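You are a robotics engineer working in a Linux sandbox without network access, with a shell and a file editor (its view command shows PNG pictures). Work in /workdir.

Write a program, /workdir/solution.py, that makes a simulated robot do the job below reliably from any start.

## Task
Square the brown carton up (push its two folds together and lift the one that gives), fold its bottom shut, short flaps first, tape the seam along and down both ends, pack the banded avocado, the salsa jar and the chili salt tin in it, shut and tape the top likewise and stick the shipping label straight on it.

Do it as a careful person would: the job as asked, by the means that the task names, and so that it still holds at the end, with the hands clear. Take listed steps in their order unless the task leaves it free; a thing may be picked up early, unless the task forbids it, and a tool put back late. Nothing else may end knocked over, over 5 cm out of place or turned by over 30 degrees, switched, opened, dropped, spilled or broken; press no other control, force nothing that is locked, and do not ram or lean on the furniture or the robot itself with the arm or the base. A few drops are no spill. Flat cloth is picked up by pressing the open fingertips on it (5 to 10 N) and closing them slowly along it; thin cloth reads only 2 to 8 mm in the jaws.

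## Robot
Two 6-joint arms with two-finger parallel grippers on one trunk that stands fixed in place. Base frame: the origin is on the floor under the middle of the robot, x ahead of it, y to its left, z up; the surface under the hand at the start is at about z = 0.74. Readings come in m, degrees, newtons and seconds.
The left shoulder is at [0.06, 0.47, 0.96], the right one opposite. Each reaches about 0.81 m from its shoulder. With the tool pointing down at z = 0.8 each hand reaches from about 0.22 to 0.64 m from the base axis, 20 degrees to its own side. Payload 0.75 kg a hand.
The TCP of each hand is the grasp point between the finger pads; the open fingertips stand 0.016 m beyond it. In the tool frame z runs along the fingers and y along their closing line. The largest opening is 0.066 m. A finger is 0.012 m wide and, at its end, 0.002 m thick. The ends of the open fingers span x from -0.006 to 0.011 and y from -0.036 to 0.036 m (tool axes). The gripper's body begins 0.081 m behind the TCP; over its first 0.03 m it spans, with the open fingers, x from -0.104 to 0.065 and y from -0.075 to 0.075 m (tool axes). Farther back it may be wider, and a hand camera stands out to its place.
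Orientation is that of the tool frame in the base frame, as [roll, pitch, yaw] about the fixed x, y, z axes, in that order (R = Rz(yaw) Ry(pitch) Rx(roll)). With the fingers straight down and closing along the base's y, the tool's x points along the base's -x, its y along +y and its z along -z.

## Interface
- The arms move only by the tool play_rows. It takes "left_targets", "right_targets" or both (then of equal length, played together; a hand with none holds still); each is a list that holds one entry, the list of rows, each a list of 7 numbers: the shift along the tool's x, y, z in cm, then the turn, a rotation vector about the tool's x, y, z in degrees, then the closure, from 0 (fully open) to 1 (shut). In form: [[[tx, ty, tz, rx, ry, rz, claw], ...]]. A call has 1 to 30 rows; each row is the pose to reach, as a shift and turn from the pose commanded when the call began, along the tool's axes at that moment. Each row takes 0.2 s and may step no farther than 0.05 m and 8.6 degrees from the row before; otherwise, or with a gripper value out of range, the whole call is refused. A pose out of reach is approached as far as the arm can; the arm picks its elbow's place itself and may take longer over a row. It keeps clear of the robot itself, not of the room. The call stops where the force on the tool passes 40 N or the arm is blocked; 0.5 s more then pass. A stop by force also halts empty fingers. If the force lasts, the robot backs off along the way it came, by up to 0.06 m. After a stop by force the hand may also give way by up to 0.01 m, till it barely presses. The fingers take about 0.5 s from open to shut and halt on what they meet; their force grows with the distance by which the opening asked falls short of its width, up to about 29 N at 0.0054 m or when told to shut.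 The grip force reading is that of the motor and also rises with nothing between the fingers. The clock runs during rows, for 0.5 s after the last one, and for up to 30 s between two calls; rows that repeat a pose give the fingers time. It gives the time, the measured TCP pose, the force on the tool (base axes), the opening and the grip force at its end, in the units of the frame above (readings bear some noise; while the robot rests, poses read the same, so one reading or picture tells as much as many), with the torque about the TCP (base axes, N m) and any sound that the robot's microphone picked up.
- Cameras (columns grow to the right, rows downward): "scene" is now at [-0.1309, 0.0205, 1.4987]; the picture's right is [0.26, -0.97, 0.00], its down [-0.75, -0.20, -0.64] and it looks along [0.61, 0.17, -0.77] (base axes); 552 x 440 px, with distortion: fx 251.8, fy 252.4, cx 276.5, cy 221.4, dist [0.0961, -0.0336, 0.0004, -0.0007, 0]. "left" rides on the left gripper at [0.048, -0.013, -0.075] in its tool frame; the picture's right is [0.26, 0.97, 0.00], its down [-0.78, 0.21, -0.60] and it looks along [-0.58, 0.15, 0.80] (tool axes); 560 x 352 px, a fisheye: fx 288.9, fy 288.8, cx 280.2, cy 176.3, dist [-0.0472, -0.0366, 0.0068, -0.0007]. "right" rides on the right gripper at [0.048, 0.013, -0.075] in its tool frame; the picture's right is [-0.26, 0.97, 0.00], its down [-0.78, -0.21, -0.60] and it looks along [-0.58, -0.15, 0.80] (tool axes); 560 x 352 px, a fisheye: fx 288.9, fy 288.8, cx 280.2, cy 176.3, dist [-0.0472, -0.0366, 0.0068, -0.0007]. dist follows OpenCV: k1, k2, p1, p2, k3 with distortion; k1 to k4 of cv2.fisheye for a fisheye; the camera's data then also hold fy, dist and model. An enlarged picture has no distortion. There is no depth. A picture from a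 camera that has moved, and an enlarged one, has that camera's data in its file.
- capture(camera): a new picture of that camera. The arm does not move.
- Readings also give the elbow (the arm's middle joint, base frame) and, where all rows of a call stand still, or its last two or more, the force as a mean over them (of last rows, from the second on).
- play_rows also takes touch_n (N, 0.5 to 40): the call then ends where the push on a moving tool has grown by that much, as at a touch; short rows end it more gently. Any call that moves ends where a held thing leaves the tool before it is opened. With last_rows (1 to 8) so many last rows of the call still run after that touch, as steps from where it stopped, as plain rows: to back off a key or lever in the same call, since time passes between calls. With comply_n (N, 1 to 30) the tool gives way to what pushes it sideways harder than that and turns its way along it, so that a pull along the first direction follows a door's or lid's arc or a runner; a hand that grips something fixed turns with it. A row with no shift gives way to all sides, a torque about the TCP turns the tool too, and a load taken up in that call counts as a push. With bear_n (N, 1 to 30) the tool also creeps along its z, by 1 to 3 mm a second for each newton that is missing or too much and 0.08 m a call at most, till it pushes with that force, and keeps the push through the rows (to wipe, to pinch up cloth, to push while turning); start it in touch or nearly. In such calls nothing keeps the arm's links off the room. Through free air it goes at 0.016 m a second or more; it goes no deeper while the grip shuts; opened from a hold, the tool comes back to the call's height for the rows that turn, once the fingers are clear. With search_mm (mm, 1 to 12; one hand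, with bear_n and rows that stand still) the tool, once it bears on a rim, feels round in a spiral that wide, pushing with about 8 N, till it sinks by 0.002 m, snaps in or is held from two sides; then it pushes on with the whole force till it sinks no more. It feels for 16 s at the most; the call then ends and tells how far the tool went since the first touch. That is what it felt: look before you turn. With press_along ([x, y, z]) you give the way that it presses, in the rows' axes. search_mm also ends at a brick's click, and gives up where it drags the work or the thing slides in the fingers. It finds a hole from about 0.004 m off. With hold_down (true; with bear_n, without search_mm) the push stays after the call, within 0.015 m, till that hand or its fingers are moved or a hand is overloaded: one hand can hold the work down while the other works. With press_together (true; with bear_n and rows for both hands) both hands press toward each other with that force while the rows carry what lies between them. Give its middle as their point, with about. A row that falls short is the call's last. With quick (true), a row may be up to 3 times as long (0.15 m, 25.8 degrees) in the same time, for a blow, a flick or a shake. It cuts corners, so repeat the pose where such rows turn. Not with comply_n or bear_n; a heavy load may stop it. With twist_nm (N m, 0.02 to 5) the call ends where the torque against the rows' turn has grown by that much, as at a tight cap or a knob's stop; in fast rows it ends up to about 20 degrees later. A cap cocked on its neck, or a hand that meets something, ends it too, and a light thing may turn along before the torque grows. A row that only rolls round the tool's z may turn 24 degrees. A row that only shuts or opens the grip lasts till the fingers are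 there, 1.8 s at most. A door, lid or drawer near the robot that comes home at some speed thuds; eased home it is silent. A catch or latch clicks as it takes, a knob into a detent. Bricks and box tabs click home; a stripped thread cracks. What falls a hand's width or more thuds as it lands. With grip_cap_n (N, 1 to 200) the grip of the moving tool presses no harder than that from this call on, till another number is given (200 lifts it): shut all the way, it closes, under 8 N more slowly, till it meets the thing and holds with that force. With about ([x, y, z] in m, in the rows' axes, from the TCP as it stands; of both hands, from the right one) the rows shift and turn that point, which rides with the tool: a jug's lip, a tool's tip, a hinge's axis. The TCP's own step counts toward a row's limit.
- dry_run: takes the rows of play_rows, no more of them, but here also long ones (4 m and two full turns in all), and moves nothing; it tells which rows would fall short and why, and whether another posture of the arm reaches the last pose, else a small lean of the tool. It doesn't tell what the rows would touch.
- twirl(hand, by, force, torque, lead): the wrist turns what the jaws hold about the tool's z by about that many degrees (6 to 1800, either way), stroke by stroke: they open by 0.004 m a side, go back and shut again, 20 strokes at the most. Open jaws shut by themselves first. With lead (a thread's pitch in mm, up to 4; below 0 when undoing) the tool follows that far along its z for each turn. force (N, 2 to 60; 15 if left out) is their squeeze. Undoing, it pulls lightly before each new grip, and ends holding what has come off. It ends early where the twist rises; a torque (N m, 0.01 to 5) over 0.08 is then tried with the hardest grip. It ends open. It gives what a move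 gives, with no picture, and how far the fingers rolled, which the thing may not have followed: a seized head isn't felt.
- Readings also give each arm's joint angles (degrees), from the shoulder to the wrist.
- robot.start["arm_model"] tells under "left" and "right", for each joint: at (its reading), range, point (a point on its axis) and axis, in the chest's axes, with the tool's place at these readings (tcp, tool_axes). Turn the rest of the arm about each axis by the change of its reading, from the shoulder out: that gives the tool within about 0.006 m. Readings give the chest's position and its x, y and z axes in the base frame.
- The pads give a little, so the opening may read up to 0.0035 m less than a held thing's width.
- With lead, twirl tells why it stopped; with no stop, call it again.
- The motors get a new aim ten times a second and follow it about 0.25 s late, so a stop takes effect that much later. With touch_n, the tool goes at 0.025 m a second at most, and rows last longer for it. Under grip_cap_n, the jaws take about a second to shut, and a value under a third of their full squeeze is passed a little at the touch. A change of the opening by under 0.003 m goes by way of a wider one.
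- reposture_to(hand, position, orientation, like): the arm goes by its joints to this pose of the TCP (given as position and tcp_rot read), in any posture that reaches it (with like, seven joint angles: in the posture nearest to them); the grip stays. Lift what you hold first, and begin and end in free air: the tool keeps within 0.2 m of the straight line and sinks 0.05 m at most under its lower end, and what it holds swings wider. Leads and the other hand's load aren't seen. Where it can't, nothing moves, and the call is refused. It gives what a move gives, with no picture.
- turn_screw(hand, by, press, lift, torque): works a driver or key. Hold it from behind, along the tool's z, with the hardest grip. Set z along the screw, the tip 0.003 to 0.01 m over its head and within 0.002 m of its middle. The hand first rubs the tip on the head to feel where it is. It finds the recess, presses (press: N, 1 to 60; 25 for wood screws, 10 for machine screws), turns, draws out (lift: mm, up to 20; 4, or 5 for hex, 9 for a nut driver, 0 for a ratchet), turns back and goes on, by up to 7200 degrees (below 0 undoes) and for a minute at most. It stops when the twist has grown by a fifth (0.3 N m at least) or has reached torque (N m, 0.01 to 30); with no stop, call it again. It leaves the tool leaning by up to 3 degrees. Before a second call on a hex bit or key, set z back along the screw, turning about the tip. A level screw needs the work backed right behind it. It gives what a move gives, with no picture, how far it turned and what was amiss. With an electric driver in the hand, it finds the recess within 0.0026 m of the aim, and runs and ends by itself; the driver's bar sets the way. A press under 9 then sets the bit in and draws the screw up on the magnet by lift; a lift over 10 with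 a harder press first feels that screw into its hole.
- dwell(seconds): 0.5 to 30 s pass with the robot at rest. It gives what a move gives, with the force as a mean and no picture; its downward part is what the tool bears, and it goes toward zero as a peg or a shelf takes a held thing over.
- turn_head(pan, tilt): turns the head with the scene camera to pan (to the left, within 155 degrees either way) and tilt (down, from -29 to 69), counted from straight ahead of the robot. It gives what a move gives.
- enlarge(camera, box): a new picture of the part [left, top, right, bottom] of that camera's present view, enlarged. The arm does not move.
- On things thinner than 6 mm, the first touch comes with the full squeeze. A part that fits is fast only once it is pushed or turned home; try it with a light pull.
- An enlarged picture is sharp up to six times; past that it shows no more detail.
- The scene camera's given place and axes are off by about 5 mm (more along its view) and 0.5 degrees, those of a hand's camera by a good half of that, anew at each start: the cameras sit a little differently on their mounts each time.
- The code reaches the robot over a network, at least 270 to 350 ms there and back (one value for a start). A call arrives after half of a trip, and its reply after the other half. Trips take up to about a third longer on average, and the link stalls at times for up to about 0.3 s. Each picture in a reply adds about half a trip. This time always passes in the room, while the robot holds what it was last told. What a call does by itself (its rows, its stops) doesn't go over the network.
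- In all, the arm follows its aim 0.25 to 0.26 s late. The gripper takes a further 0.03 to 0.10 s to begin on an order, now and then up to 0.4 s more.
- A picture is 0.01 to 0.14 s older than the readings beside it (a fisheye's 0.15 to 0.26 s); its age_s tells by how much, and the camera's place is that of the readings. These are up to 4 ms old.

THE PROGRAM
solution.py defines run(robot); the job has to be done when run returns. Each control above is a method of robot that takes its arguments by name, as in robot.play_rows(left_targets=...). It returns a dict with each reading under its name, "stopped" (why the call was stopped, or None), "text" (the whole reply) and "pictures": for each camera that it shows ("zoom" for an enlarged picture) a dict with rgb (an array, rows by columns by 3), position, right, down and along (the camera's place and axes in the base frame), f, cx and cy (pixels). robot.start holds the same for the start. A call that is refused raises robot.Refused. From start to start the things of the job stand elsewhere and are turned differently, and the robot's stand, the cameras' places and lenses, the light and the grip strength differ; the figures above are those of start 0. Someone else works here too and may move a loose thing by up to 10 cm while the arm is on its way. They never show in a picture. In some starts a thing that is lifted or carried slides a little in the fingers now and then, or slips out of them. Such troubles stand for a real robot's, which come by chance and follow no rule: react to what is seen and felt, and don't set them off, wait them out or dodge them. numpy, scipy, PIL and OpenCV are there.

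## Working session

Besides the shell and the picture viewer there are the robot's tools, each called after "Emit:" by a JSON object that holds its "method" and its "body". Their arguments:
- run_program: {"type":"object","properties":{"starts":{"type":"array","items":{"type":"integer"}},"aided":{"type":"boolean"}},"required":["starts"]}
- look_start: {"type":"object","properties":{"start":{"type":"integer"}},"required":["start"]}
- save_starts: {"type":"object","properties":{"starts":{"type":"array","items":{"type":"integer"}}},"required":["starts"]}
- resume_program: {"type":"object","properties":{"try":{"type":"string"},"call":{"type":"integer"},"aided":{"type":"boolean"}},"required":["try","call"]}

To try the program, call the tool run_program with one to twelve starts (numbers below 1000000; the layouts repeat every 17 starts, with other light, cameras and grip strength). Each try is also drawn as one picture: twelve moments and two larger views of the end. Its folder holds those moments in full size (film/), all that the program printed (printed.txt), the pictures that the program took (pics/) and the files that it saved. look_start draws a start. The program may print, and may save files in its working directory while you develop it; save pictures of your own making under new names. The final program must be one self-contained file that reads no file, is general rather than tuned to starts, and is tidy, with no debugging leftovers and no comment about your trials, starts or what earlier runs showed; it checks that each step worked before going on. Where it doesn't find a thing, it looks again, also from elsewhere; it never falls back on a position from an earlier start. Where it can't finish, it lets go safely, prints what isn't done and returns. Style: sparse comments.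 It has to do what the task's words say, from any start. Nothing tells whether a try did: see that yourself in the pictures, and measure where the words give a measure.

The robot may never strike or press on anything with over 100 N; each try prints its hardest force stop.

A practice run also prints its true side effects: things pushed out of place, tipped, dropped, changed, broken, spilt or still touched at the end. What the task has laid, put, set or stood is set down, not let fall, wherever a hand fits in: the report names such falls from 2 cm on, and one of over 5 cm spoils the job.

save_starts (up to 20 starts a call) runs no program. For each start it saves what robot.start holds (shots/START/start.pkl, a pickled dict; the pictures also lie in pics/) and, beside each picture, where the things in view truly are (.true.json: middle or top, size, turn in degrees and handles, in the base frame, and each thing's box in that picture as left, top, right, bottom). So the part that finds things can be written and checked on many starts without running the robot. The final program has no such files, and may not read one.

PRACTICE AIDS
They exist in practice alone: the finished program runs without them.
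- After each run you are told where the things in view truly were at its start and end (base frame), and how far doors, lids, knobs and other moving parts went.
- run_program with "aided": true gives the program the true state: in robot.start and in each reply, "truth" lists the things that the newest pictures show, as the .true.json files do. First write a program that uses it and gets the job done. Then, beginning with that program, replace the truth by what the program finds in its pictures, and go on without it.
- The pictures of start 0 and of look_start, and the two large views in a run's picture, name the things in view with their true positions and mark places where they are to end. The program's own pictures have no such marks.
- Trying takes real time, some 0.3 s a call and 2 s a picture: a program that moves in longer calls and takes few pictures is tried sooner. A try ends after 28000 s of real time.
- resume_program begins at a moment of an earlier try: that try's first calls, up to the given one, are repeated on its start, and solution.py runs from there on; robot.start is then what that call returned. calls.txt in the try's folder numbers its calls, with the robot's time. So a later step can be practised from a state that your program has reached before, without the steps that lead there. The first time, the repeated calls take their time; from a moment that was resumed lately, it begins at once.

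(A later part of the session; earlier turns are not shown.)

```bash
cd /workdir; cat src/20_camera.py src/30_calib.py src/40_sight.py src/45_carton.py src/50_scene.py
```

```text
# ---------------------------------------------------------------- pictures

class View:
    def __init__(self, picture, correction=np.zeros(6)):
        self.data, self.rgb = picture, picture['rgb'].astype(np.float32)
        self.f, self.centre = picture['f'], vec(picture['cx'], picture['cy'])
        self.size = vec(*picture['rgb'].shape[1::-1])
        self.correct(correction)

    def correct(self, correction):
        d = self.data
        self.axes = turn(correction[:3]) @ np.c_[d['right'], d['down'], d['along']]
        self.origin = np.array(d['position']) + correction[3:]

    def project(self, points):
        """Pixels of points; lens distortion is left out, since only enlarged pictures are measured."""
        v = (np.asarray(points) - self.origin) @ self.axes
        return self.centre + self.f * v[..., :2] / v[..., 2:]

    def ray(self, pixels):
        xy = (np.asarray(pixels, float) - self.centre) / self.f
        return np.concatenate([xy, np.ones_like(xy[..., :1])], -1) @ self.axes.T

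    def lift(self, pixels, height):
        d = self.ray(pixels)
        return self.origin + d * (height - self.origin[2]) / d[..., 2:]

    def metres_per_pixel(self, point):
        return (point - self.origin) @ self.axes[:, 2] / self.f


def sample(image, pixels, border=cv2.BORDER_REPLICATE):
    flat = np.asarray(pixels, np.float32).reshape(1, -1, 2)
    parts = [cv2.remap(image, flat[:, i:i + 30000], None, cv2.INTER_LINEAR, borderMode=border)[0]
             for i in range(0, flat.shape[1], 30000)]
    return np.concatenate(parts).reshape(*np.shape(pixels)[:-1], *image.shape[2:])


class Eye:
    """The head camera, with the error of its mount taken out."""

    def __init__(self, rig):
        self.rig, self.correction = rig, np.zeros(6)
        rig.call('turn_head', pan=-10, tilt=48)
        self.whole = rig.call('capture', camera='scene')['pictures']['scene']

    def look(self, point, radius):
        w = self.whole
        v = (point - w['position']) @ np.c_[w['right'], w['down'], w['along']]
        xy = v[:2] / v[2]
        r2 = xy @ xy
        middle = vec(w['cx'], w['cy']) + w['f'] * xy * (1 + w['dist'][0] * r2 + w['dist'][1] * r2 ** 2)
        size = vec(*w['rgb'].shape[1::-1])
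        half = np.minimum(size / size[1] * radius * w['f'] / v[2], size / 2)
        middle = np.clip(middle, half, size - half)
        box = [int(round(c)) for c in (*(middle - half), *(middle + half))]
        return View(self.rig.call('enlarge', camera='scene', box=box)['pictures']['zoom'], self.correction)


# ---------------------------------------------------------------- calibration

PARK = {'left': (vec(0.25, 0.45, 1.04), tool(0, 0)), 'right': (vec(0.25, -0.48, 1.04), tool(0, 0))}
SHOW_POSES = {
    'left': [(0.26, 0.14, 0.92, 160, 45, -160), (0.38, -0.08, 0.90, -110, 50, 0), (0.23, -0.12, 1.05, -110, 60, 0),
             (0.25, -0.21, 0.98, -110, 70, -90), (0.23, -0.17, 1.07, -110, 100, -160),
             (0.39, -0.15, 0.92, -90, 85, -130), (0.29, 0.14, 0.89, -90, 50, -110), (0.24, 0.14, 0.96, -130, 80, -120)],
    'right': [(0.29, -0.28, 0.87, 160, 35, 30), (0.39, -0.29, 0.88, 140, 35, 10), (0.22, -0.20, 1.03, 80, 55, -40),
              (0.22, 0.04, 1.01, 160, 80, 10), (0.26, 0.14, 0.95, 130, 55, 100), (0.31, 0.14, 0.90, 120, 60, 120),
              (0.32, -0.25, 0.94, 140, 75, 130), (0.39, -0.26, 0.93, 70, 75, 120)]}
FINGER_END = np.array([(x, y, 16.3) for x in (-1.5, 9.1) for y in (0.3, 1.1)]
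                      + [(x, y, -12) for x in (-11.6, 13.6) for y in (2.7, 14.4)]) / 1000


def finger_ends(gap):
    """Corners of the ends of both fingers in tool axes, the four at the tip first."""
    return (FINGER_END + Y * gap / 2) * vec([1, 1, 1], [1, -1, 1])[:, None]


def finger_outline(view, p, R, gap):
    """Points of the fingers' outline in tool axes, with their outward normals in the picture."""
    points, normals = [], []
    for corners in finger_ends(gap):
        uv = view.project(p + corners @ R.T)
        hull = cv2.convexHull(uv.astype(np.float32), returnPoints=False)[:, 0]
        for a, b in zip(hull, np.roll(hull, -1)):
            length = norm(uv[b] - uv[a])
            if min(a, b) < 4 and length > 4:
                n = vec(uv[b, 1] - uv[a, 1], uv[a, 0] - uv[b, 0]) / length
                for t in np.linspace(0.15, 0.85, 5 if length > 15 else 2):
                    points.append(corners[a] + t * (corners[b] - corners[a]))
                    normals.append(n * np.sign(n @ (uv[a] - uv.mean(0))))
    return np.array(points), np.array(normals)


class Sighting:
    """One picture of a hand's open fingers."""

    def __init__(self, hand, q, gap, view):
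        self.hand, self.q, self.gap, self.view = hand, q, gap, view
        warm = np.log(view.rgb[..., 0] - 0.5 * view.rgb[..., 2] + 30)
        self.image = cv2.GaussianBlur(warm, (0, 0), 1.2)
        self.points = self.normals = self.found = None

    def pixels(self, x):
        self.view.correct(x[12:])
        p, R, _ = forward(self.hand, self.q + (x[:6] if self.hand == 'left' else x[6:12]))
        return self.view.project(p + self.points @ R.T)

    def search(self, x, reach, each):
        """Finds the outline within reach (m) of where x puts it, as a whole or point by point."""
        self.view.correct(x[12:])
        p, R, _ = forward(self.hand, self.q + (x[:6] if self.hand == 'left' else x[6:12]))
        self.points, self.normals = finger_outline(self.view, p, R, self.gap)
        self.scale = self.view.metres_per_pixel(p)
        uv, n, span = self.pixels(x), self.normals, reach / self.scale
        if each:
            tried = uv + np.arange(-span, span, 0.25)[:, None, None] * n
            rise = sample(self.image, tried + 1.5 * n) - sample(self.image, tried - 1.5 * n)
            self.found, self.weight = tried[rise.argmax(0), np.arange(len(uv))], rise.max(0) > 0.2
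        else:
            grid = np.arange(-span, span, 2)
            tried = uv + np.stack(np.meshgrid(grid, grid), -1).reshape(-1, 1, 2)
            rise = np.clip(sample(self.image, tried + 5 * n) - sample(self.image, tried - 5 * n), -0.6, 0.6)
            self.found, self.weight = tried[rise.mean(1).argmax()], np.full(len(uv), 1.0)

    def errors(self, x):
        return ((self.pixels(x) - self.found) * self.normals).sum(1) * self.scale * 1000 * self.weight


def fit_offsets(sightings):
    """Joint offsets of both arms and the camera's correction that explain the sightings."""
    spread = np.r_[[1, 1, 1, 2.5, 2.5, 2.5] * 2, [0.4] * 3, [0.004] * 3]
    x = np.zeros(18)
    for reach, each in ((0.04, False), (0.012, False), (0.004, True), (0.003, True)):
        for s in sightings:
            s.search(x, reach, each)
        x = least_squares(lambda x: np.concatenate([0.2 * soft(s.errors(x), 1.5) for s in sightings] + [x / spread]),
                          x, x_scale=spread, ftol=1e-4).x
    agree = np.concatenate([(np.abs(s.errors(x)) < 1.5) & s.weight for s in sightings])
    return x, agree.mean()


def calibrate(rig, eye):
    sightings = []
    for hand in HANDS:
        for *p, azimuth, tilt, roll in SHOW_POSES[hand]:
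            try:
                rig.reposture(hand, vec(*p), tool(azimuth, tilt, roll))
            except rig.robot.Refused:
                continue
            sightings.append(Sighting(hand, rig.joints(hand), rig.gap(hand), eye.look(rig.tip(hand), 0.075)))
        rig.reposture(hand, *PARK[hand])
    x, agreement = fit_offsets(sightings)
    if agreement < 0.5:
        raise Failed('the fingers were not seen well enough to guide the arms')
    rig.arms['left'].offset, rig.arms['right'].offset, eye.correction = np.split(x, 3)
    for hand in HANDS:
        rig.move(**{hand: PARK[hand]})



# ---------------------------------------------------------------- finding things by their colours

# Bounds of brightness, red over green and green over blue, as logarithms relative to the table's wood.
TONES = {'card': ((-0.1, 0.44), (-0.135, -0.05), (-0.26, -0.04)),
         'tray': ((-0.2, 0.9), (-0.25, -0.11), (-0.32, 0)),
         'yellow': ((-0.9, 0.8), (-0.2, 0.3), (0.42, 4)),
         'gold': ((-0.8, 0.4), (-0.2, -0.02), (0.08, 0.5)),
         'peel': ((-3, -0.2), (-0.8, -0.23), (-0.36, 0.7)),
         'red': ((-2, 0.4), (0.45, 3), (-0.7, -0.05)),
         'tape': ((-1.6, 0.3), (0.05, 0.35), (0.2, 1.1)),
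         'white': ((0.35, 2), (-0.42, -0.19), (-0.62, -0.28)),
         'slate': ((-3, 0), (-0.8, -0.24), (-1, -0.4)),
         'shade': ((-3, -0.05), (-0.3, 0.2), (-0.4, 0.3))}


def tones(rgb):
    level = np.log(cv2.GaussianBlur(rgb, (0, 0), 0.8) + 8)
    return np.stack([level.mean(-1), level[..., 0] - level[..., 1], level[..., 1] - level[..., 2]], -1)


def wood_tone(view):
    """The table is the most strongly coloured of the large surfaces in front of the robot."""
    seen = sample(tones(view.rgb), view.project(lattice((300, 620), (-620, 320), (740, 740))))
    colour = seen[:, 1] + seen[:, 2]
    low, high = np.percentile(colour, (60, 88))
    return np.median(seen[(colour > low) & (colour < high)], 0)


def likeness(view, wood, name):
    low, high = np.array(TONES[name]).T + wood
    tone = tones(view.rgb)
    return np.clip(np.minimum(tone - low, high - tone) / vec(0.2, 0.04, 0.08) + 0.5, 0, 1).min(-1).astype(np.float32)


def cuboid(*spans):
    return np.stack(np.meshgrid(*spans), -1).reshape(-1, 3) / 1000


def drum(radius, heights, x=0, y=0):
    return np.array([(x + radius * cos(a), y + radius * sin(a), z) for a in range(0, 360, 15) for z in heights]) / 1000


class Thing:
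    """Something that lies on the table, made of convex parts (corners, tone, weight) about its place."""

    def __init__(self, name, height, parts, period=360):
        self.name, self.height, self.parts, self.period = name, height, parts, period
        self.radius = max(np.linalg.norm(corners, axis=1).max() for corners, _, _ in parts)
        self.place, self.yaw, self.score = None, 0, 0

    def block(self):
        corners = np.vstack([corners for corners, _, _ in self.parts])
        low, high = np.r_[corners.min(0)[:2], TABLE - self.place[2]], corners.max(0)
        return Block(self.place + rz(self.yaw) @ (low + high) / 2, rz(self.yaw), high - low + 0.004,
                     0.022 if self.name in GOODS else 0.01)

    def match(self, view, wood, near, reach, yaws, pitch):
        """Tries every place within reach of near and every yaw; the parts must show and stand out from round them."""
        near, rim = vec(near[0], near[1], self.height), max(2, int(0.008 / pitch))
        half = int(1.2 * self.radius / pitch) + rim + 2
        ticks = np.arange(-half - int(reach / pitch), half + int(reach / pitch) + 1) * pitch
        pixels = view.project(near + np.stack(np.meshgrid(ticks, ticks, 0.0), -1)[:, :, 0])
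        plans = {tone: sample(likeness(view, wood, tone), pixels, cv2.BORDER_CONSTANT) for _, tone, _ in self.parts}
        self.score = -1
        for yaw in yaws:
            total = 0
            for corners, tone, weight in self.parts:
                outline = (view.lift(view.project(near + corners @ rz(yaw).T), self.height) - near)[:, :2] / pitch + half
                inside = np.zeros((2 * half + 1,) * 2, np.uint8)
                cv2.fillConvexPoly(inside, cv2.convexHull(np.int32(outline * 16)), 255, cv2.LINE_AA, 4)
                ring = cv2.dilate(inside, cv2.getStructuringElement(cv2.MORPH_ELLIPSE, (2 * rim + 1,) * 2)) - inside
                kernel = np.float32(inside / inside.sum() - 0.7 * ring / ring.sum())
                total = total + weight * cv2.matchTemplate(plans[tone], kernel, cv2.TM_CCORR)
            _, score, _, (i, j) = cv2.minMaxLoc(total)
            if score > self.score:
                self.score, self.yaw, self.place = score, wrap(yaw), near + vec(ticks[i + half], ticks[j + half], 0)

    def search(self, view, wood, near, reach):
        self.match(view, wood, near, reach, np.arange(0, self.period, min(15, 1 / self.radius)), self.radius / 30 + 0.001)

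    def refine(self, view, wood):
        for reach, steps in ((0.012, np.arange(-12, 13, 3)), (0.004, np.arange(-2, 2.1, 0.5))):
            self.match(view, wood, self.place, reach, self.yaw + (steps if self.period > 1 else vec(0)),
                       min(0.001, self.radius / 80))


def egg():
    """The avocado, with its widest section at x = 0."""
    rings = [((47 if a < 90 else 36) * cos(a), 27 * sin(a)) for a in range(0, 181, 15)]
    return np.array([(x, r * cos(a), r * sin(a)) for x, r in rings for a in range(0, 360, 20)]) / 1000


GOODS = ('tin', 'avocado', 'jar')
TRAY_FLOOR, LABEL_HEIGHT = TABLE + 0.005, TABLE + 0.075


def known_things():
    return {thing.name: thing for thing in (
        Thing('flat carton', TABLE + 0.01, [(cuboid((-170, 170), (-120, 120), (0,)), 'card', 0.85)]
              + [(cuboid((-33, -26), (52 * s, 118 * s), (0,)), 'shade', 0.075) for s in (-1, 1)]),
        Thing('tray', TABLE + 0.013, [(cuboid((-100, 100), (-80, 80), (-8, 0)), 'tray', 1)], 180),
        Thing('avocado', TRAY_FLOOR + 0.027, [(egg(), 'peel', 1.2), (cuboid((-6, 6), (-14, 14), (25,)), 'peel', -0.15)]),
        Thing('jar', TRAY_FLOOR + 0.066, [(drum(21.5, (0,)), 'gold', 1), (drum(22, (-32,)), 'yellow', -0.5)], 1),
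        Thing('tin', TRAY_FLOOR + 0.032, [(drum(24, (-32, 0)), 'yellow', 1)], 1),
        Thing('label', LABEL_HEIGHT, [(cuboid((-57, 57), (-38, 38), (0,)), 'white', 0.7),
                                      (cuboid((-31, 82), (-60, 60), (-70, 0)), 'slate', 0.3)]),
        Thing('tape gun', TABLE + 0.029, [(cuboid((-153, -33), (-28.5, -6.5), (-18, 18)), 'red', 0.45),
                                          (drum(36, (25,), 33.5, 7.5), 'red', 0.35),
                                          (drum(55, (-24, 24), 33.5, 7.5), 'tape', 0.2)]))}


# ---------------------------------------------------------------- the opened carton

LENGTH, WIDTH, WALL, FLAP, CARD = 0.2, 0.14, 0.102, 0.07, 0.0035
END, HALF_WIDTH, HALF_DEPTH, SHORT_DROP = LENGTH / 2 + CARD, WIDTH / 2 + CARD, WALL / 2, 0.004
FLAPS = ('far', 'left', 'near', 'right')


def anneal(score, start, spread, scales):
    """The parameters near start with the best score(candidates, scale), sought on ever finer scales."""
    random = np.random.default_rng(0)
    tried = start + spread * random.normal(size=(6000, len(start)))
    for scale in scales:
        value = score(tried, scale) - 0.002 * (((tried - start) / (spread + 1e-9)) ** 2).sum(1)
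        best = tried[np.argsort(-value)[:60]]
        noise = np.minimum(spread, np.maximum(0.5 * best.std(0), spread * scale * 25))
        tried = np.repeat(best, 20, 0)
        tried += noise * random.normal(size=tried.shape) * (random.random(tried.shape) < 0.5)
        tried[::20] = best
    return best[:5].mean(0), score(best[:1], scales[-1])[0]


def hidden(origin, points, panels):
    """Which points lie behind one of the panels (corner and two sides each), seen from origin."""
    behind = np.zeros(len(points), bool)
    for corner, a, b in panels:
        s, t, out = (np.linalg.inv(np.c_[a, b, unit(np.cross(a, b))]) @ (np.vstack([origin, points]) - corner).T)
        part = out[0] / (out[0] - out[1:])
        s, t = s[0] + part * (s[1:] - s[0]), t[0] + part * (t[1:] - t[0])
        behind |= (out[0] * out[1:] < 0) & (np.abs(out[1:]) > 0.003) & (np.abs(s - 0.5) < 0.49) & (np.abs(t - 0.5) < 0.49)
    return behind


class Carton:
    """Middle of the rim; u runs along the seam, n across it to the left; depth is from the rim to the other end."""

    def __init__(self, centre, yaw, depth, lying=False):
        self.centre, self.yaw, self.depth, self.lying = centre, yaw, depth, lying
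        self.skew, self.flaps, self.score = 0, dict.fromkeys(FLAPS, 0), 0

    @property
    def u(self):
        return rz(self.yaw)[:, 0]

    @property
    def n(self):
        return rz(self.yaw)[:, 1]

    def at(self, along, across=0, up=0):
        return self.centre + self.u * along + self.n * across + Z * up

    def hinge(self, name):
        """Middle of a flap's hinge and the level direction in which the flap folds."""
        if name in ('near', 'far'):
            side = 1 if name == 'far' else -1
            return self.at(side * LENGTH / 2, 0, -SHORT_DROP), rz(self.skew) @ self.u * -side
        side = 1 if name == 'left' else -1
        return self.centre + rz(self.skew) @ self.n * side * WIDTH / 2, self.n * -side

    def on_flap(self, name, angle, radius, off=0):
        """A point over the outer face of a flap that is folded in by angle, and that face's normal."""
        hinge, inward = self.hinge(name)
        normal = Z * sin(angle) - inward * cos(angle)
        return hinge + (inward * sin(angle) + Z * cos(angle)) * radius + normal * (CARD + off), normal

    def block(self):
        top = max(FLAP * cos(min(self.flaps.values())), CARD)
        axes = rz(self.yaw) @ turn(X * 90 * self.lying)
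        return Block(self.centre + axes[:, 2] * (top - self.depth) / 2, axes, (2 * END, 2 * HALF_WIDTH, top + self.depth))

    def edges(self, x):
        """End points of each side's six edges for rows x of (x, y, yaw, skew, four flap angles)."""
        zero = 0 * x[:, :1]
        u, n = X + zero, np.c_[-sin(x[:, 3]), cos(x[:, 3]), zero]
        square = np.cross(n, Z)
        sides = ((u * LENGTH, n * WIDTH, square), (n * WIDTH, u * LENGTH, Y + zero),
                 (-u * LENGTH, n * WIDTH, -square), (-n * WIDTH, u * LENGTH, -Y + zero))
        edges = []
        for k, (middle, side, out) in enumerate(sides):
            angle, short = x[:, 4 + k, None], k % 2 == 0
            hinge, span = middle / 2 - Z * SHORT_DROP * short, side * (0.48 if short else 0.5)
            root = hinge + (out * cos(angle) + Z * sin(angle)) * CARD / 2
            free = root + (Z * cos(angle) - out * sin(angle)) * FLAP
            wall, foot = hinge + out * CARD, middle / 2 + out * CARD - Z * self.depth
            corner = side * (0.52 if k in (0, 3) else -0.52)
            edges += [(free - span, free + span), (root - span, free - span), (root + span, free + span),
                      (wall - span, wall + span), (foot - span, foot + span), (foot + corner, wall + corner)]
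        local = np.moveaxis(np.array(edges), 2, 0) @ turn(X * 90 * self.lying).T
        c, s = cos(x[:, 2, None, None]), sin(x[:, 2, None, None])
        return np.stack([x[:, 0, None, None] + c * local[..., 0] - s * local[..., 1],
                         x[:, 1, None, None] + s * local[..., 0] + c * local[..., 1], self.centre[2] + local[..., 2]], -1)

    def fit(self, view, reach, skew):
        """Lays the carton's edges on those of the picture."""
        level, size = tones(view.rgb)[..., 0], view.metres_per_pixel(self.centre)
        along = (np.arange(9) + 0.5)[:, None] / 9
        x = vec(*self.centre[:2], self.yaw, self.skew, *self.flaps.values())
        bent = np.where(x[4:] > 85, 0.0, np.where(x[4:] > 15, 8, 4))

        def score(tried, scale):
            ends = view.project(self.edges(tried)).astype(np.float32)
            run = ends[:, :, 1] - ends[:, :, 0]
            across = run[..., ::-1] * vec(1, -1) / (np.linalg.norm(run, axis=-1, keepdims=True) + 1e-6) * scale / size
            pixels = (ends[:, :, :1] + along * run[:, :, None]).reshape(len(tried), -1, 3, 2)[:, seen]
            across = np.repeat(across, 3, 1)[:, seen, None]
            image = cv2.GaussianBlur(level, (0, 0), 0.7 * scale / size)
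            step = np.abs((sample(image, pixels + across) - sample(image, pixels - across)).mean(-1))
            return step / (step + 0.15) @ weight[seen] / weight[seen].sum()

        for spread, scales in ((vec(reach, reach, reach * 330, skew, *bent / 2), (0.005, 0.004, 0.003, 0.002, 0.002)),
                               (vec(0.003, 0.003, 1.5, min(skew, 2), *bent), (0.002, 0.0015, 0.001, 0.001, 0.001))):
            e = self.edges(x[None])[0]
            middles = (e[:, :1] + along[1::3] * (e[:, 1:] - e[:, :1])).reshape(-1, 3)
            panels = [(e[k + 1, 0], e[k + 2, 0] - e[k + 1, 0], e[k + 1, 1] - e[k + 1, 0]) for k in range(0, 24, 6)] \
                + [(e[k + 4, 0], e[k + 4, 1] - e[k + 4, 0], e[k + 3, 0] - e[k + 4, 0]) for k in range(0, 24, 6)]
            kinds = [(2 * (angle < 89), 1, 1, min(1, abs(angle) / 40), 0.7, 1.5) for angle in x[4:]]
            weight = np.repeat(np.ravel(kinds) * np.linalg.norm(e[:, 1] - e[:, 0], axis=1) ** 0.5, 3)
            seen = ~hidden(view.origin, middles, panels)
            x, self.score = anneal(score, x, spread, scales)
        self.centre, self.yaw, self.skew = vec(*x[:2], self.centre[2]), x[2], x[3]
        self.flaps = dict(zip(FLAPS, x[4:]))


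# ---------------------------------------------------------------- what is where

WORK, WORK_YAW = vec(0.41, -0.17, 0), -30
PLATFORM = Block(vec(-0.08, 0, 0.415), np.eye(3), (0.6, 2, 0.83))
TABLE_TOP = Block(vec(0.5, 0, TABLE - 0.1), np.eye(3), (1, 2, 0.2))


class Scene:
    def __init__(self, rig, eye):
        self.rig, self.eye, self.things, self.carton = rig, eye, known_things(), None
        self.wood = wood_tone(eye.look(WORK + Z * TABLE, 0.5))

    def floor(self, place):
        return TRAY_FLOOR if self.things['tray'].block().distance(vec(*place[:2], TRAY_FLOOR)) < 0 else TABLE

    def look_for(self, name, near, reach):
        """Whether the thing shows within reach of near; only then is its known place changed."""
        thing = copy.copy(self.things[name])
        thing.search(self.eye.look(vec(*near[:2], thing.height), 0.85 * reach + thing.radius), self.wood, near, reach)
        if thing.score < 0.25:
            return False
        if name in GOODS:
            thing.height = self.floor(thing.place) + GRASPS[name].rest
        thing.refine(self.eye.look(thing.place, thing.radius + 0.04), self.wood)
        if thing.score < (0.3 if name == 'tray' else 0.45):
            return False
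        self.things[name] = thing
        return True

    def find(self, name, near=None, reach=0.12):
        """Looks again with the arms out of the way and over a wider field if the thing does not show."""
        near = self.things[name].place if near is None else near
        if not self.look_for(name, near, reach):
            self.rig.park(*(h for h in HANDS if not self.rig.arms[h].load[0]))
            if not (self.look_for(name, near, reach) or self.look_for(name, near, reach + 0.15)):
                raise Failed(f'the {name} was not found')
        return self.things[name]

    def survey(self):
        self.find('tray', vec(0.42, 0.15), 0.25)
        for name in GOODS:
            self.find(name, self.things['tray'].place, 0.15)
        self.find('label', vec(0.55, 0.1), 0.25)
        self.find('tape gun', vec(0.45, -0.45), 0.22)

    def moved(self, name):
        before = self.things[name]
        self.look_for(name, before.place, 0.12)
        now = self.things[name]
        return norm(now.place - before.place) > 0.005 or abs(wrap(now.yaw - before.yaw, now.period)) > 7

    def measure(self, reach=0.015, skew=2):
        carton = self.carton
        carton.fit(self.eye.look(carton.block().centre, 0.14 + 2 * reach), reach, skew)
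        return carton

    def obstacles(self, *but):
        things = [thing for name, thing in self.things.items() if name not in but and thing.place is not None]
        return [thing.block() for thing in things + [self.carton] * bool(self.carton)] + [PLATFORM, TABLE_TOP]


def clearance(points, blocks):
    return min(block.distance(points).min() for block in blocks)


def ease(hand, way):
    """How far (degrees or mm, whichever is less) the arm stays from its limits on way."""
    slack = 1000 * (0.6 - max(stretch(hand, *pose[:2]) for pose in way))
    return slack if slack < 0 else min(slack, posture(hand, way)[1])
```

```bash
cd /workdir; cat src/60_flaps.py src/65_tape.py src/70_flip.py src/80_label.py
```

```text
# ---------------------------------------------------------------- the flaps

UNDERSIDE = vec(0.012, 0, -0.004)


def start_short_flap(rig, carton, name):
    """A finger's sloping back presses on the edge and draws the flap in, which also squares the walls."""
    R = tool(heading(-carton.hinge(name)[1]), 38, -90 if name == 'far' else 90)
    beyond = -carton.hinge(name)[1] * 0.019 - Z * 0.009

    def pose(angle, over=0, force=0):
        return at_tip(carton.on_flap(name, angle, FLAP)[0] + beyond + Z * over, R, 0, -Z * force)

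    rig.enter('right', [pose(0, 0.02), pose(45)])
    rig.settle('right')
    rig.move(right=[pose(0, 0.003)] + [pose(a, 0, 6) for a in range(5, 46, 10)], step=0.008)
    rig.move(right=[pose(30, 0.004), pose(15, 0.015)], step=0.01)
    rig.rise('right')


def short_flap_pose(carton, hand, angle, off=0, force=0):
    """The left hand's shut fingers on the near flap, or the right hand's far finger on the far one."""
    if hand == 'left':
        point, normal = carton.on_flap('near', angle, np.interp(angle, (30, 100), (0.046, 0.038)), off + 0.002)
        return at_tip(point, tool(carton.yaw, 47), 0, -normal * force)
    point, normal = carton.on_flap('far', angle, np.interp(angle, (30, 90), (0.046, 0.052)), off + 0.002)
    point = point - carton.u * JAWS / 2 - carton.n * np.interp(angle, (55, 95), (0, 0.03))
    return at_tip(point, tool(carton.yaw + 90, 3, 180), JAWS, -normal * force)


def fold_short_flaps(rig, carton):
    """Each hand folds one flap and takes the other's push; then the right hand's open fingers hold both down."""
    first = dict(left=carton.flaps['near'], right=carton.flaps['far'])
    for h in HANDS:
        rig.enter(h, [short_flap_pose(carton, h, first[h], 0.012), short_flap_pose(carton, h, 100)])
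    rig.settle(*HANDS)
    rig.move(**{h: [short_flap_pose(carton, h, max(first[h], a * gain), 0, min(5, a / 18)) for a in range(0, 101, 10)]
                for h, gain in zip(HANDS, (1.06, 1))}, step=0.008)
    rig.move(right=at_tip(carton.at(0, -0.03, -0.011), rig.goal('right')[1], JAWS, -Z * 4), step=0.004)
    rig.move(left=[short_flap_pose(carton, 'left', 85, 0.01), short_flap_pose(carton, 'left', 20, 0.025)], step=0.01)
    rig.rise('left')


def edge_pose(carton, hand, angle, over=0, force=0):
    """The finger's underside lies on a long flap's edge and pins the carton down while it drags the flap in."""
    point = carton.on_flap(hand, angle, FLAP)[0] + Z * over
    along, swerve = (-0.04, 25) if hand == 'left' else (0, 0)
    R = tool(heading(carton.hinge(hand)[1]) + swerve, np.interp(angle, (60, 90), (62, 57)))
    contact = UNDERSIDE + Z * np.interp(angle, (55, 90), (0, 0.026))
    return point + carton.u * along - R @ contact, R, 0, -Z * force


def fold_long_flap(rig, carton, hand, to):
    first = carton.flaps[hand]
    rig.enter(hand, [edge_pose(carton, hand, first, 0.02)] + [edge_pose(carton, hand, a) for a in (0, 45, 90)])
    rig.settle(hand)
    rig.move(**{hand: [edge_pose(carton, hand, a, 0, 6) for a in np.linspace(first, to, 7)]}, step=0.007)


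def leave_long_flap(rig, carton, hand):
    rig.move(**{hand: [edge_pose(carton, hand, a, 0.004) for a in (75, 60, 45)] + [edge_pose(carton, hand, 40, 0.02)]},
             step=0.008)
    rig.rise(hand)
    carton.flaps[hand] = 45


def fold_first_long_flap(rig, carton):
    """The right hand keeps the short flaps down meanwhile, or the long one would jam on their edges."""
    fold_long_flap(rig, carton, 'left', 65)
    rig.rise('right')
    rig.move(left=[edge_pose(carton, 'left', a, 0, 8) for a in (78, 90)], step=0.007)
    leave_long_flap(rig, carton, 'left')
    carton.flaps.update(near=86, far=86)


def slide_carton(rig, carton, place, yaw):
    """Takes the standing carton by its right long flap and draws it to a place."""
    point = carton.on_flap('right', carton.flaps['right'], 0.035, -CARD / 2)[0]
    goal = vec(*place[:2], carton.centre[2])
    grasp = at_tip(point, tool(carton.yaw, 10))
    way = carried(grasp, [(carton.centre, rz(carton.yaw)), (goal, rz(yaw))])
    rig.enter('right', [(grasp[0] + Z * 0.05, grasp[1], 0.04)] + way)
    rig.move(right=way[0], step=0.012)
    if pinch(rig, 'right') > 0.001:
        rig.move(right=way[1], step=0.01, swing=2)
        rig.settle('right')
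        carton.centre, carton.yaw = goal, yaw
    rig.move(right=(None, None, 0.03), rows=4)
    rig.rise('right')


def hold_flaps_shut(rig, carton):
    R = tool(carton.yaw - 20, 45)
    rig.enter('left', [at_tip(carton.at(-0.06, 0, 0.065), R, JAWS), at_tip(carton.at(-0.06), R)])
    rig.settle('left')
    rig.move(left=at_tip(carton.at(-0.06, 0, 0.007), R, JAWS, -Z * 15), step=0.006)


# ---------------------------------------------------------------- the tape gun

GRIP, ROLLER, ROLLER_RADIUS = vec(-0.056, -0.0175, 0), vec(0.1415, -0.0505, 0), 0.012
GUN_BODY = np.vstack([lattice((-153, -33), (-28, -6), (-18, 18)), drum(55, (-29, 0, 29), 33.5, 7.5),
                      lattice((130, 153), (-62, -25), (-29, 29))])
GUN_HEIGHT = TABLE + 0.029


class Gun:
    """The gun in the right hand; its x runs from the handle to the roller, its z along the roll's axis."""

    def __init__(self, rig):
        self.rig = rig
        self.seat(tool(0, 52, 180).T, tool(0, 52, 180).T @ -(GRIP - Z * 0.005))

    def seat(self, axes, origin):
        """Takes the gun's axes and origin in the tool frame."""
        self.axes, self.origin, self.roller = axes, origin, origin + axes @ ROLLER

    def carry(self):
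        arm = self.rig.arms['right']
        arm.load, arm.lever = (0.3, self.origin + self.axes @ X * 0.02), self.roller
        arm.held = self.origin + GUN_BODY @ self.axes.T

    def fit(self, view):
        """Finds the gun's seat in the fingers from its red hub and the dark end of its roller."""
        p, R = self.rig.pose('right')
        tone, size, grip = tones(view.rgb), view.metres_per_pixel(p), -self.axes.T @ self.origin
        marks = ((tone[..., 1], 0.25, 37, (33.5, 7.5), 25), (-tone[..., 0], 0.4, 12, (141.5, -50.5), 27))

        def score(tried, scale):
            turns, total = Rotation.from_rotvec(tried[:, :3], degrees=True).as_matrix(), 0
            for image, step, radius, centre, height in marks:
                image, rings = cv2.GaussianBlur(image, (0, 0), 0.5 * scale / size), []
                for r in (max(1, radius - 1500 * scale), radius + 1500 * scale):
                    local = (drum(r, (height,), *centre) - grip) @ turns.transpose(0, 2, 1) + tried[:, None, 3:]
                    rings.append(sample(image, view.project(p + local @ (R @ self.axes).T)))
                total = total + np.tanh((rings[0] - rings[1]) / step).mean(1) / 2
            return total

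        x, value = anneal(score, np.zeros(6), vec(0.7, 5, 0.5, 0.008, 0.001, 0.004),
                          (0.006, 0.005, 0.004, 0.003, 0.002, 0.0015, 0.0015))
        axes = self.axes @ turn(x[:3])
        self.seat(axes, self.axes @ x[3:] - axes @ grip)
        return value

    def pose(self, roller, travel, lean, push=None):
        """The hand's pose with the roller at a place and the handle leaning back from the upright."""
        R = np.c_[-Z, -travel, np.cross(Z, travel)] @ rz(-lean) @ self.axes.T
        return roller - R @ self.roller, R, 0, push


def take_gun(rig, centre, yaw):
    gun, p, R = Gun(rig), centre + rz(yaw) @ GRIP, rz(yaw) @ tool(0, 36, 180)
    rig.enter('right', [(p - R[:, 2] * 0.07, R, JAWS), (p, R)])
    rig.settle('right')
    rig.move(right=(p, R), step=0.01)
    rig.move(right=(None, None, 0), rows=5)
    rig.move(right=(), rows=2)
    gun.carry()
    rig.move(right=(p + Z * 0.06, rz(yaw) @ gun.axes.T), step=0.01)
    return gun


def put_gun_down(rig, gun, centre, yaw):
    p, R = centre - rz(yaw) @ gun.axes.T @ gun.origin, rz(yaw) @ tool(0, 38, 180)
    rig.enter('right', [(p + Z * 0.07, rz(yaw) @ gun.axes.T), (p, R)])
    rig.move(right=(p + Z * 0.02, R), step=0.008)
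    arm = rig.arms['right']
    arm.load, arm.lever, arm.held = (0, np.zeros(3)), TIP, np.zeros((0, 3))
    rig.move(right=(p, R, None, -Z), step=0.004)
    rig.move(right=(None, None, JAWS), rows=4)
    rig.shift('right', -R[:, 2] * 0.07)
    rig.rise('right')


def tape_pose(gun, carton, along, up, lean, onward=0, down=0):
    """The roller's axis by along and up from the middle of the shut top, pushed toward the near end and down."""
    return gun.pose(carton.at(along, 0, CARD + up), -carton.u, lean, -carton.u * onward - Z * down)


def tape_way(gun, carton):
    r, F = ROLLER_RADIUS, 8
    wall = END + r
    stages = ([(wall + 0.025, 0.04, 15), (wall + 0.025, -0.05, 15)],
              [(wall + 0.008, -0.048, 15), (wall, -0.036, 15, 10.5)],
              [(wall, 0.004, 15, 10.5), (END - 0.02, r + 0.008, 14)],
              [(END - 0.022, r, 12, 0, F), (-0.01, r, 0, 1, F)],
              [(0.03 - END, r, -35, 0, F)],
              [(0.012 - END, r, -55, 0, F), (-END, r, -60, 0, 4), (-wall, 0.008, -66, 0, 1),
               (-wall - 0.003, -0.012, -66, 0, 1)],
              [(-wall, -0.012, -66, -F, 1), (-wall, -0.05, -66, -F, 1)],
              [(-wall, -0.054, -38, -F, 1)],
              [(-wall - 0.035, -0.054, -38), (-wall - 0.035, 0.04, -30)])
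    return [[tape_pose(gun, carton, *step) for step in stage] for stage in stages]


def steady_pose(carton, over=0, force=0):
    return at_tip(carton.at(0.005, 0.04, CARD + over), tool(carton.yaw - 62, 60, -90), 0, -Z * force)


# ---------------------------------------------------------------- turning the carton

def resting_height(angle, foot=HALF_DEPTH + FLAP):
    """Height of the walls' middle when the carton leans by angle from standing on an end that is foot below."""
    return TABLE + foot * cos(angle) + HALF_WIDTH * sin(angle)


def carried(grasp, frames):
    """The hand's poses while the thing that it holds goes through the frames (origin, axes)."""
    (p, R), (c0, M0) = grasp[:2], frames[0]
    return [(c + M @ M0.T @ (p - c0), M @ M0.T @ R) for c, M in frames]


def pinch(rig, hand):
    rig.move(**{hand: (None, None, 0)}, rows=5)
    rig.move(**{hand: ()}, rows=2)
    return rig.gap(hand)


def lay_way(carton, place):
    start = carton.at(0, 0, -HALF_DEPTH)
    grasp = at_tip(carton.at(END - 0.025, -WIDTH / 2 - 0.0015) * vec(1, 1, 0) + Z * (TABLE + 0.022),
                   tool(carton.yaw + 180, 57))
    frames = [(start, rz(carton.yaw))]
    for angle, part in ((4, 0), (12, 0.3), (25, 0.6), (45, 0.85), (60, 1), (75, 1), (90, 1)):
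        c = (start + (place - start) * part) * vec(1, 1, 0) + Z * (resting_height(angle) + 0.012)
        frames.append((c, rz(carton.yaw + (-90 - carton.yaw) * part) @ turn(-X * angle)))
    return carried(grasp, frames)


def lay_on_side(rig, carton, place):
    """Takes the upturned carton by the end of a long flap on which it stands, and lays it down, mouth to the robot."""
    way = lay_way(carton, place)
    p, R = way[0]
    rig.enter('left', [steady_pose(carton, 0.02)])
    rig.move(left=steady_pose(carton, 0, 12), step=0.006)
    rig.enter('right', [(p + carton.u * 0.045, R, 0.024)] + way)
    rig.settle('right')
    rig.move(right=(p, R, None, -carton.u * 3), step=0.006)
    gap = pinch(rig, 'right')
    rig.park('left')
    return way, gap


def stand_way(centre, yaw, place, foot):
    """For the carton on its side: takes the upper flap that points to the robot and swings it upright."""
    u, v = rz(yaw)[:, 0], rz(yaw)[:, 1]
    hinge, way = centre - v * HALF_DEPTH + Z * (HALF_WIDTH - 0.002), []
    for angle in range(0, 91, 15):
        part, swing = min(1, angle / 30), rz((WORK_YAW - yaw) * max(0, angle - 30) / 60)
        c = (centre + (place - centre) * part) * vec(1, 1, 0) + Z * (resting_height(90 - angle, foot) + 0.02 * part)
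        R = tool(yaw + 90, 66 * (1 - angle / 90), -90)
        way.append(at_tip(c + swing @ (turn(-u * angle) @ (hinge - centre) - R[:, 2] * 0.025), swing @ R)[:2])
    return way


def stand_up(rig, centre, yaw, place, foot):
    way = stand_way(centre, yaw, place, foot)
    p, R = way[0]
    rig.enter('right', [(p - rz(yaw)[:, 1] * 0.065 - Z * 0.004, R, JAWS)] + way)
    rig.move(right=(p - Z * 0.004,))
    rig.move(right=(p, R, 0), rows=5)
    rig.move(right=(), rows=2)
    rig.move(right=way[1:])
    rig.shift('right', -Z * 0.017, step=0.004)
    rig.move(right=(None, None, 0.03), rows=4)
    rig.shift('right', Z * 0.06)


# ---------------------------------------------------------------- the label

LABEL_LENGTH, LABEL_WIDTH, LABEL_BITE = 0.114, 0.076, 0.014


def label_pose(centre, yaw, tilt, roll, gap=None, back=0):
    """The fingertips over and under the end of a label that lies at centre."""
    return at_tip(centre - rz(yaw)[:, 0] * (LABEL_LENGTH / 2 - LABEL_BITE + back), tool(yaw, tilt, roll), gap)
```

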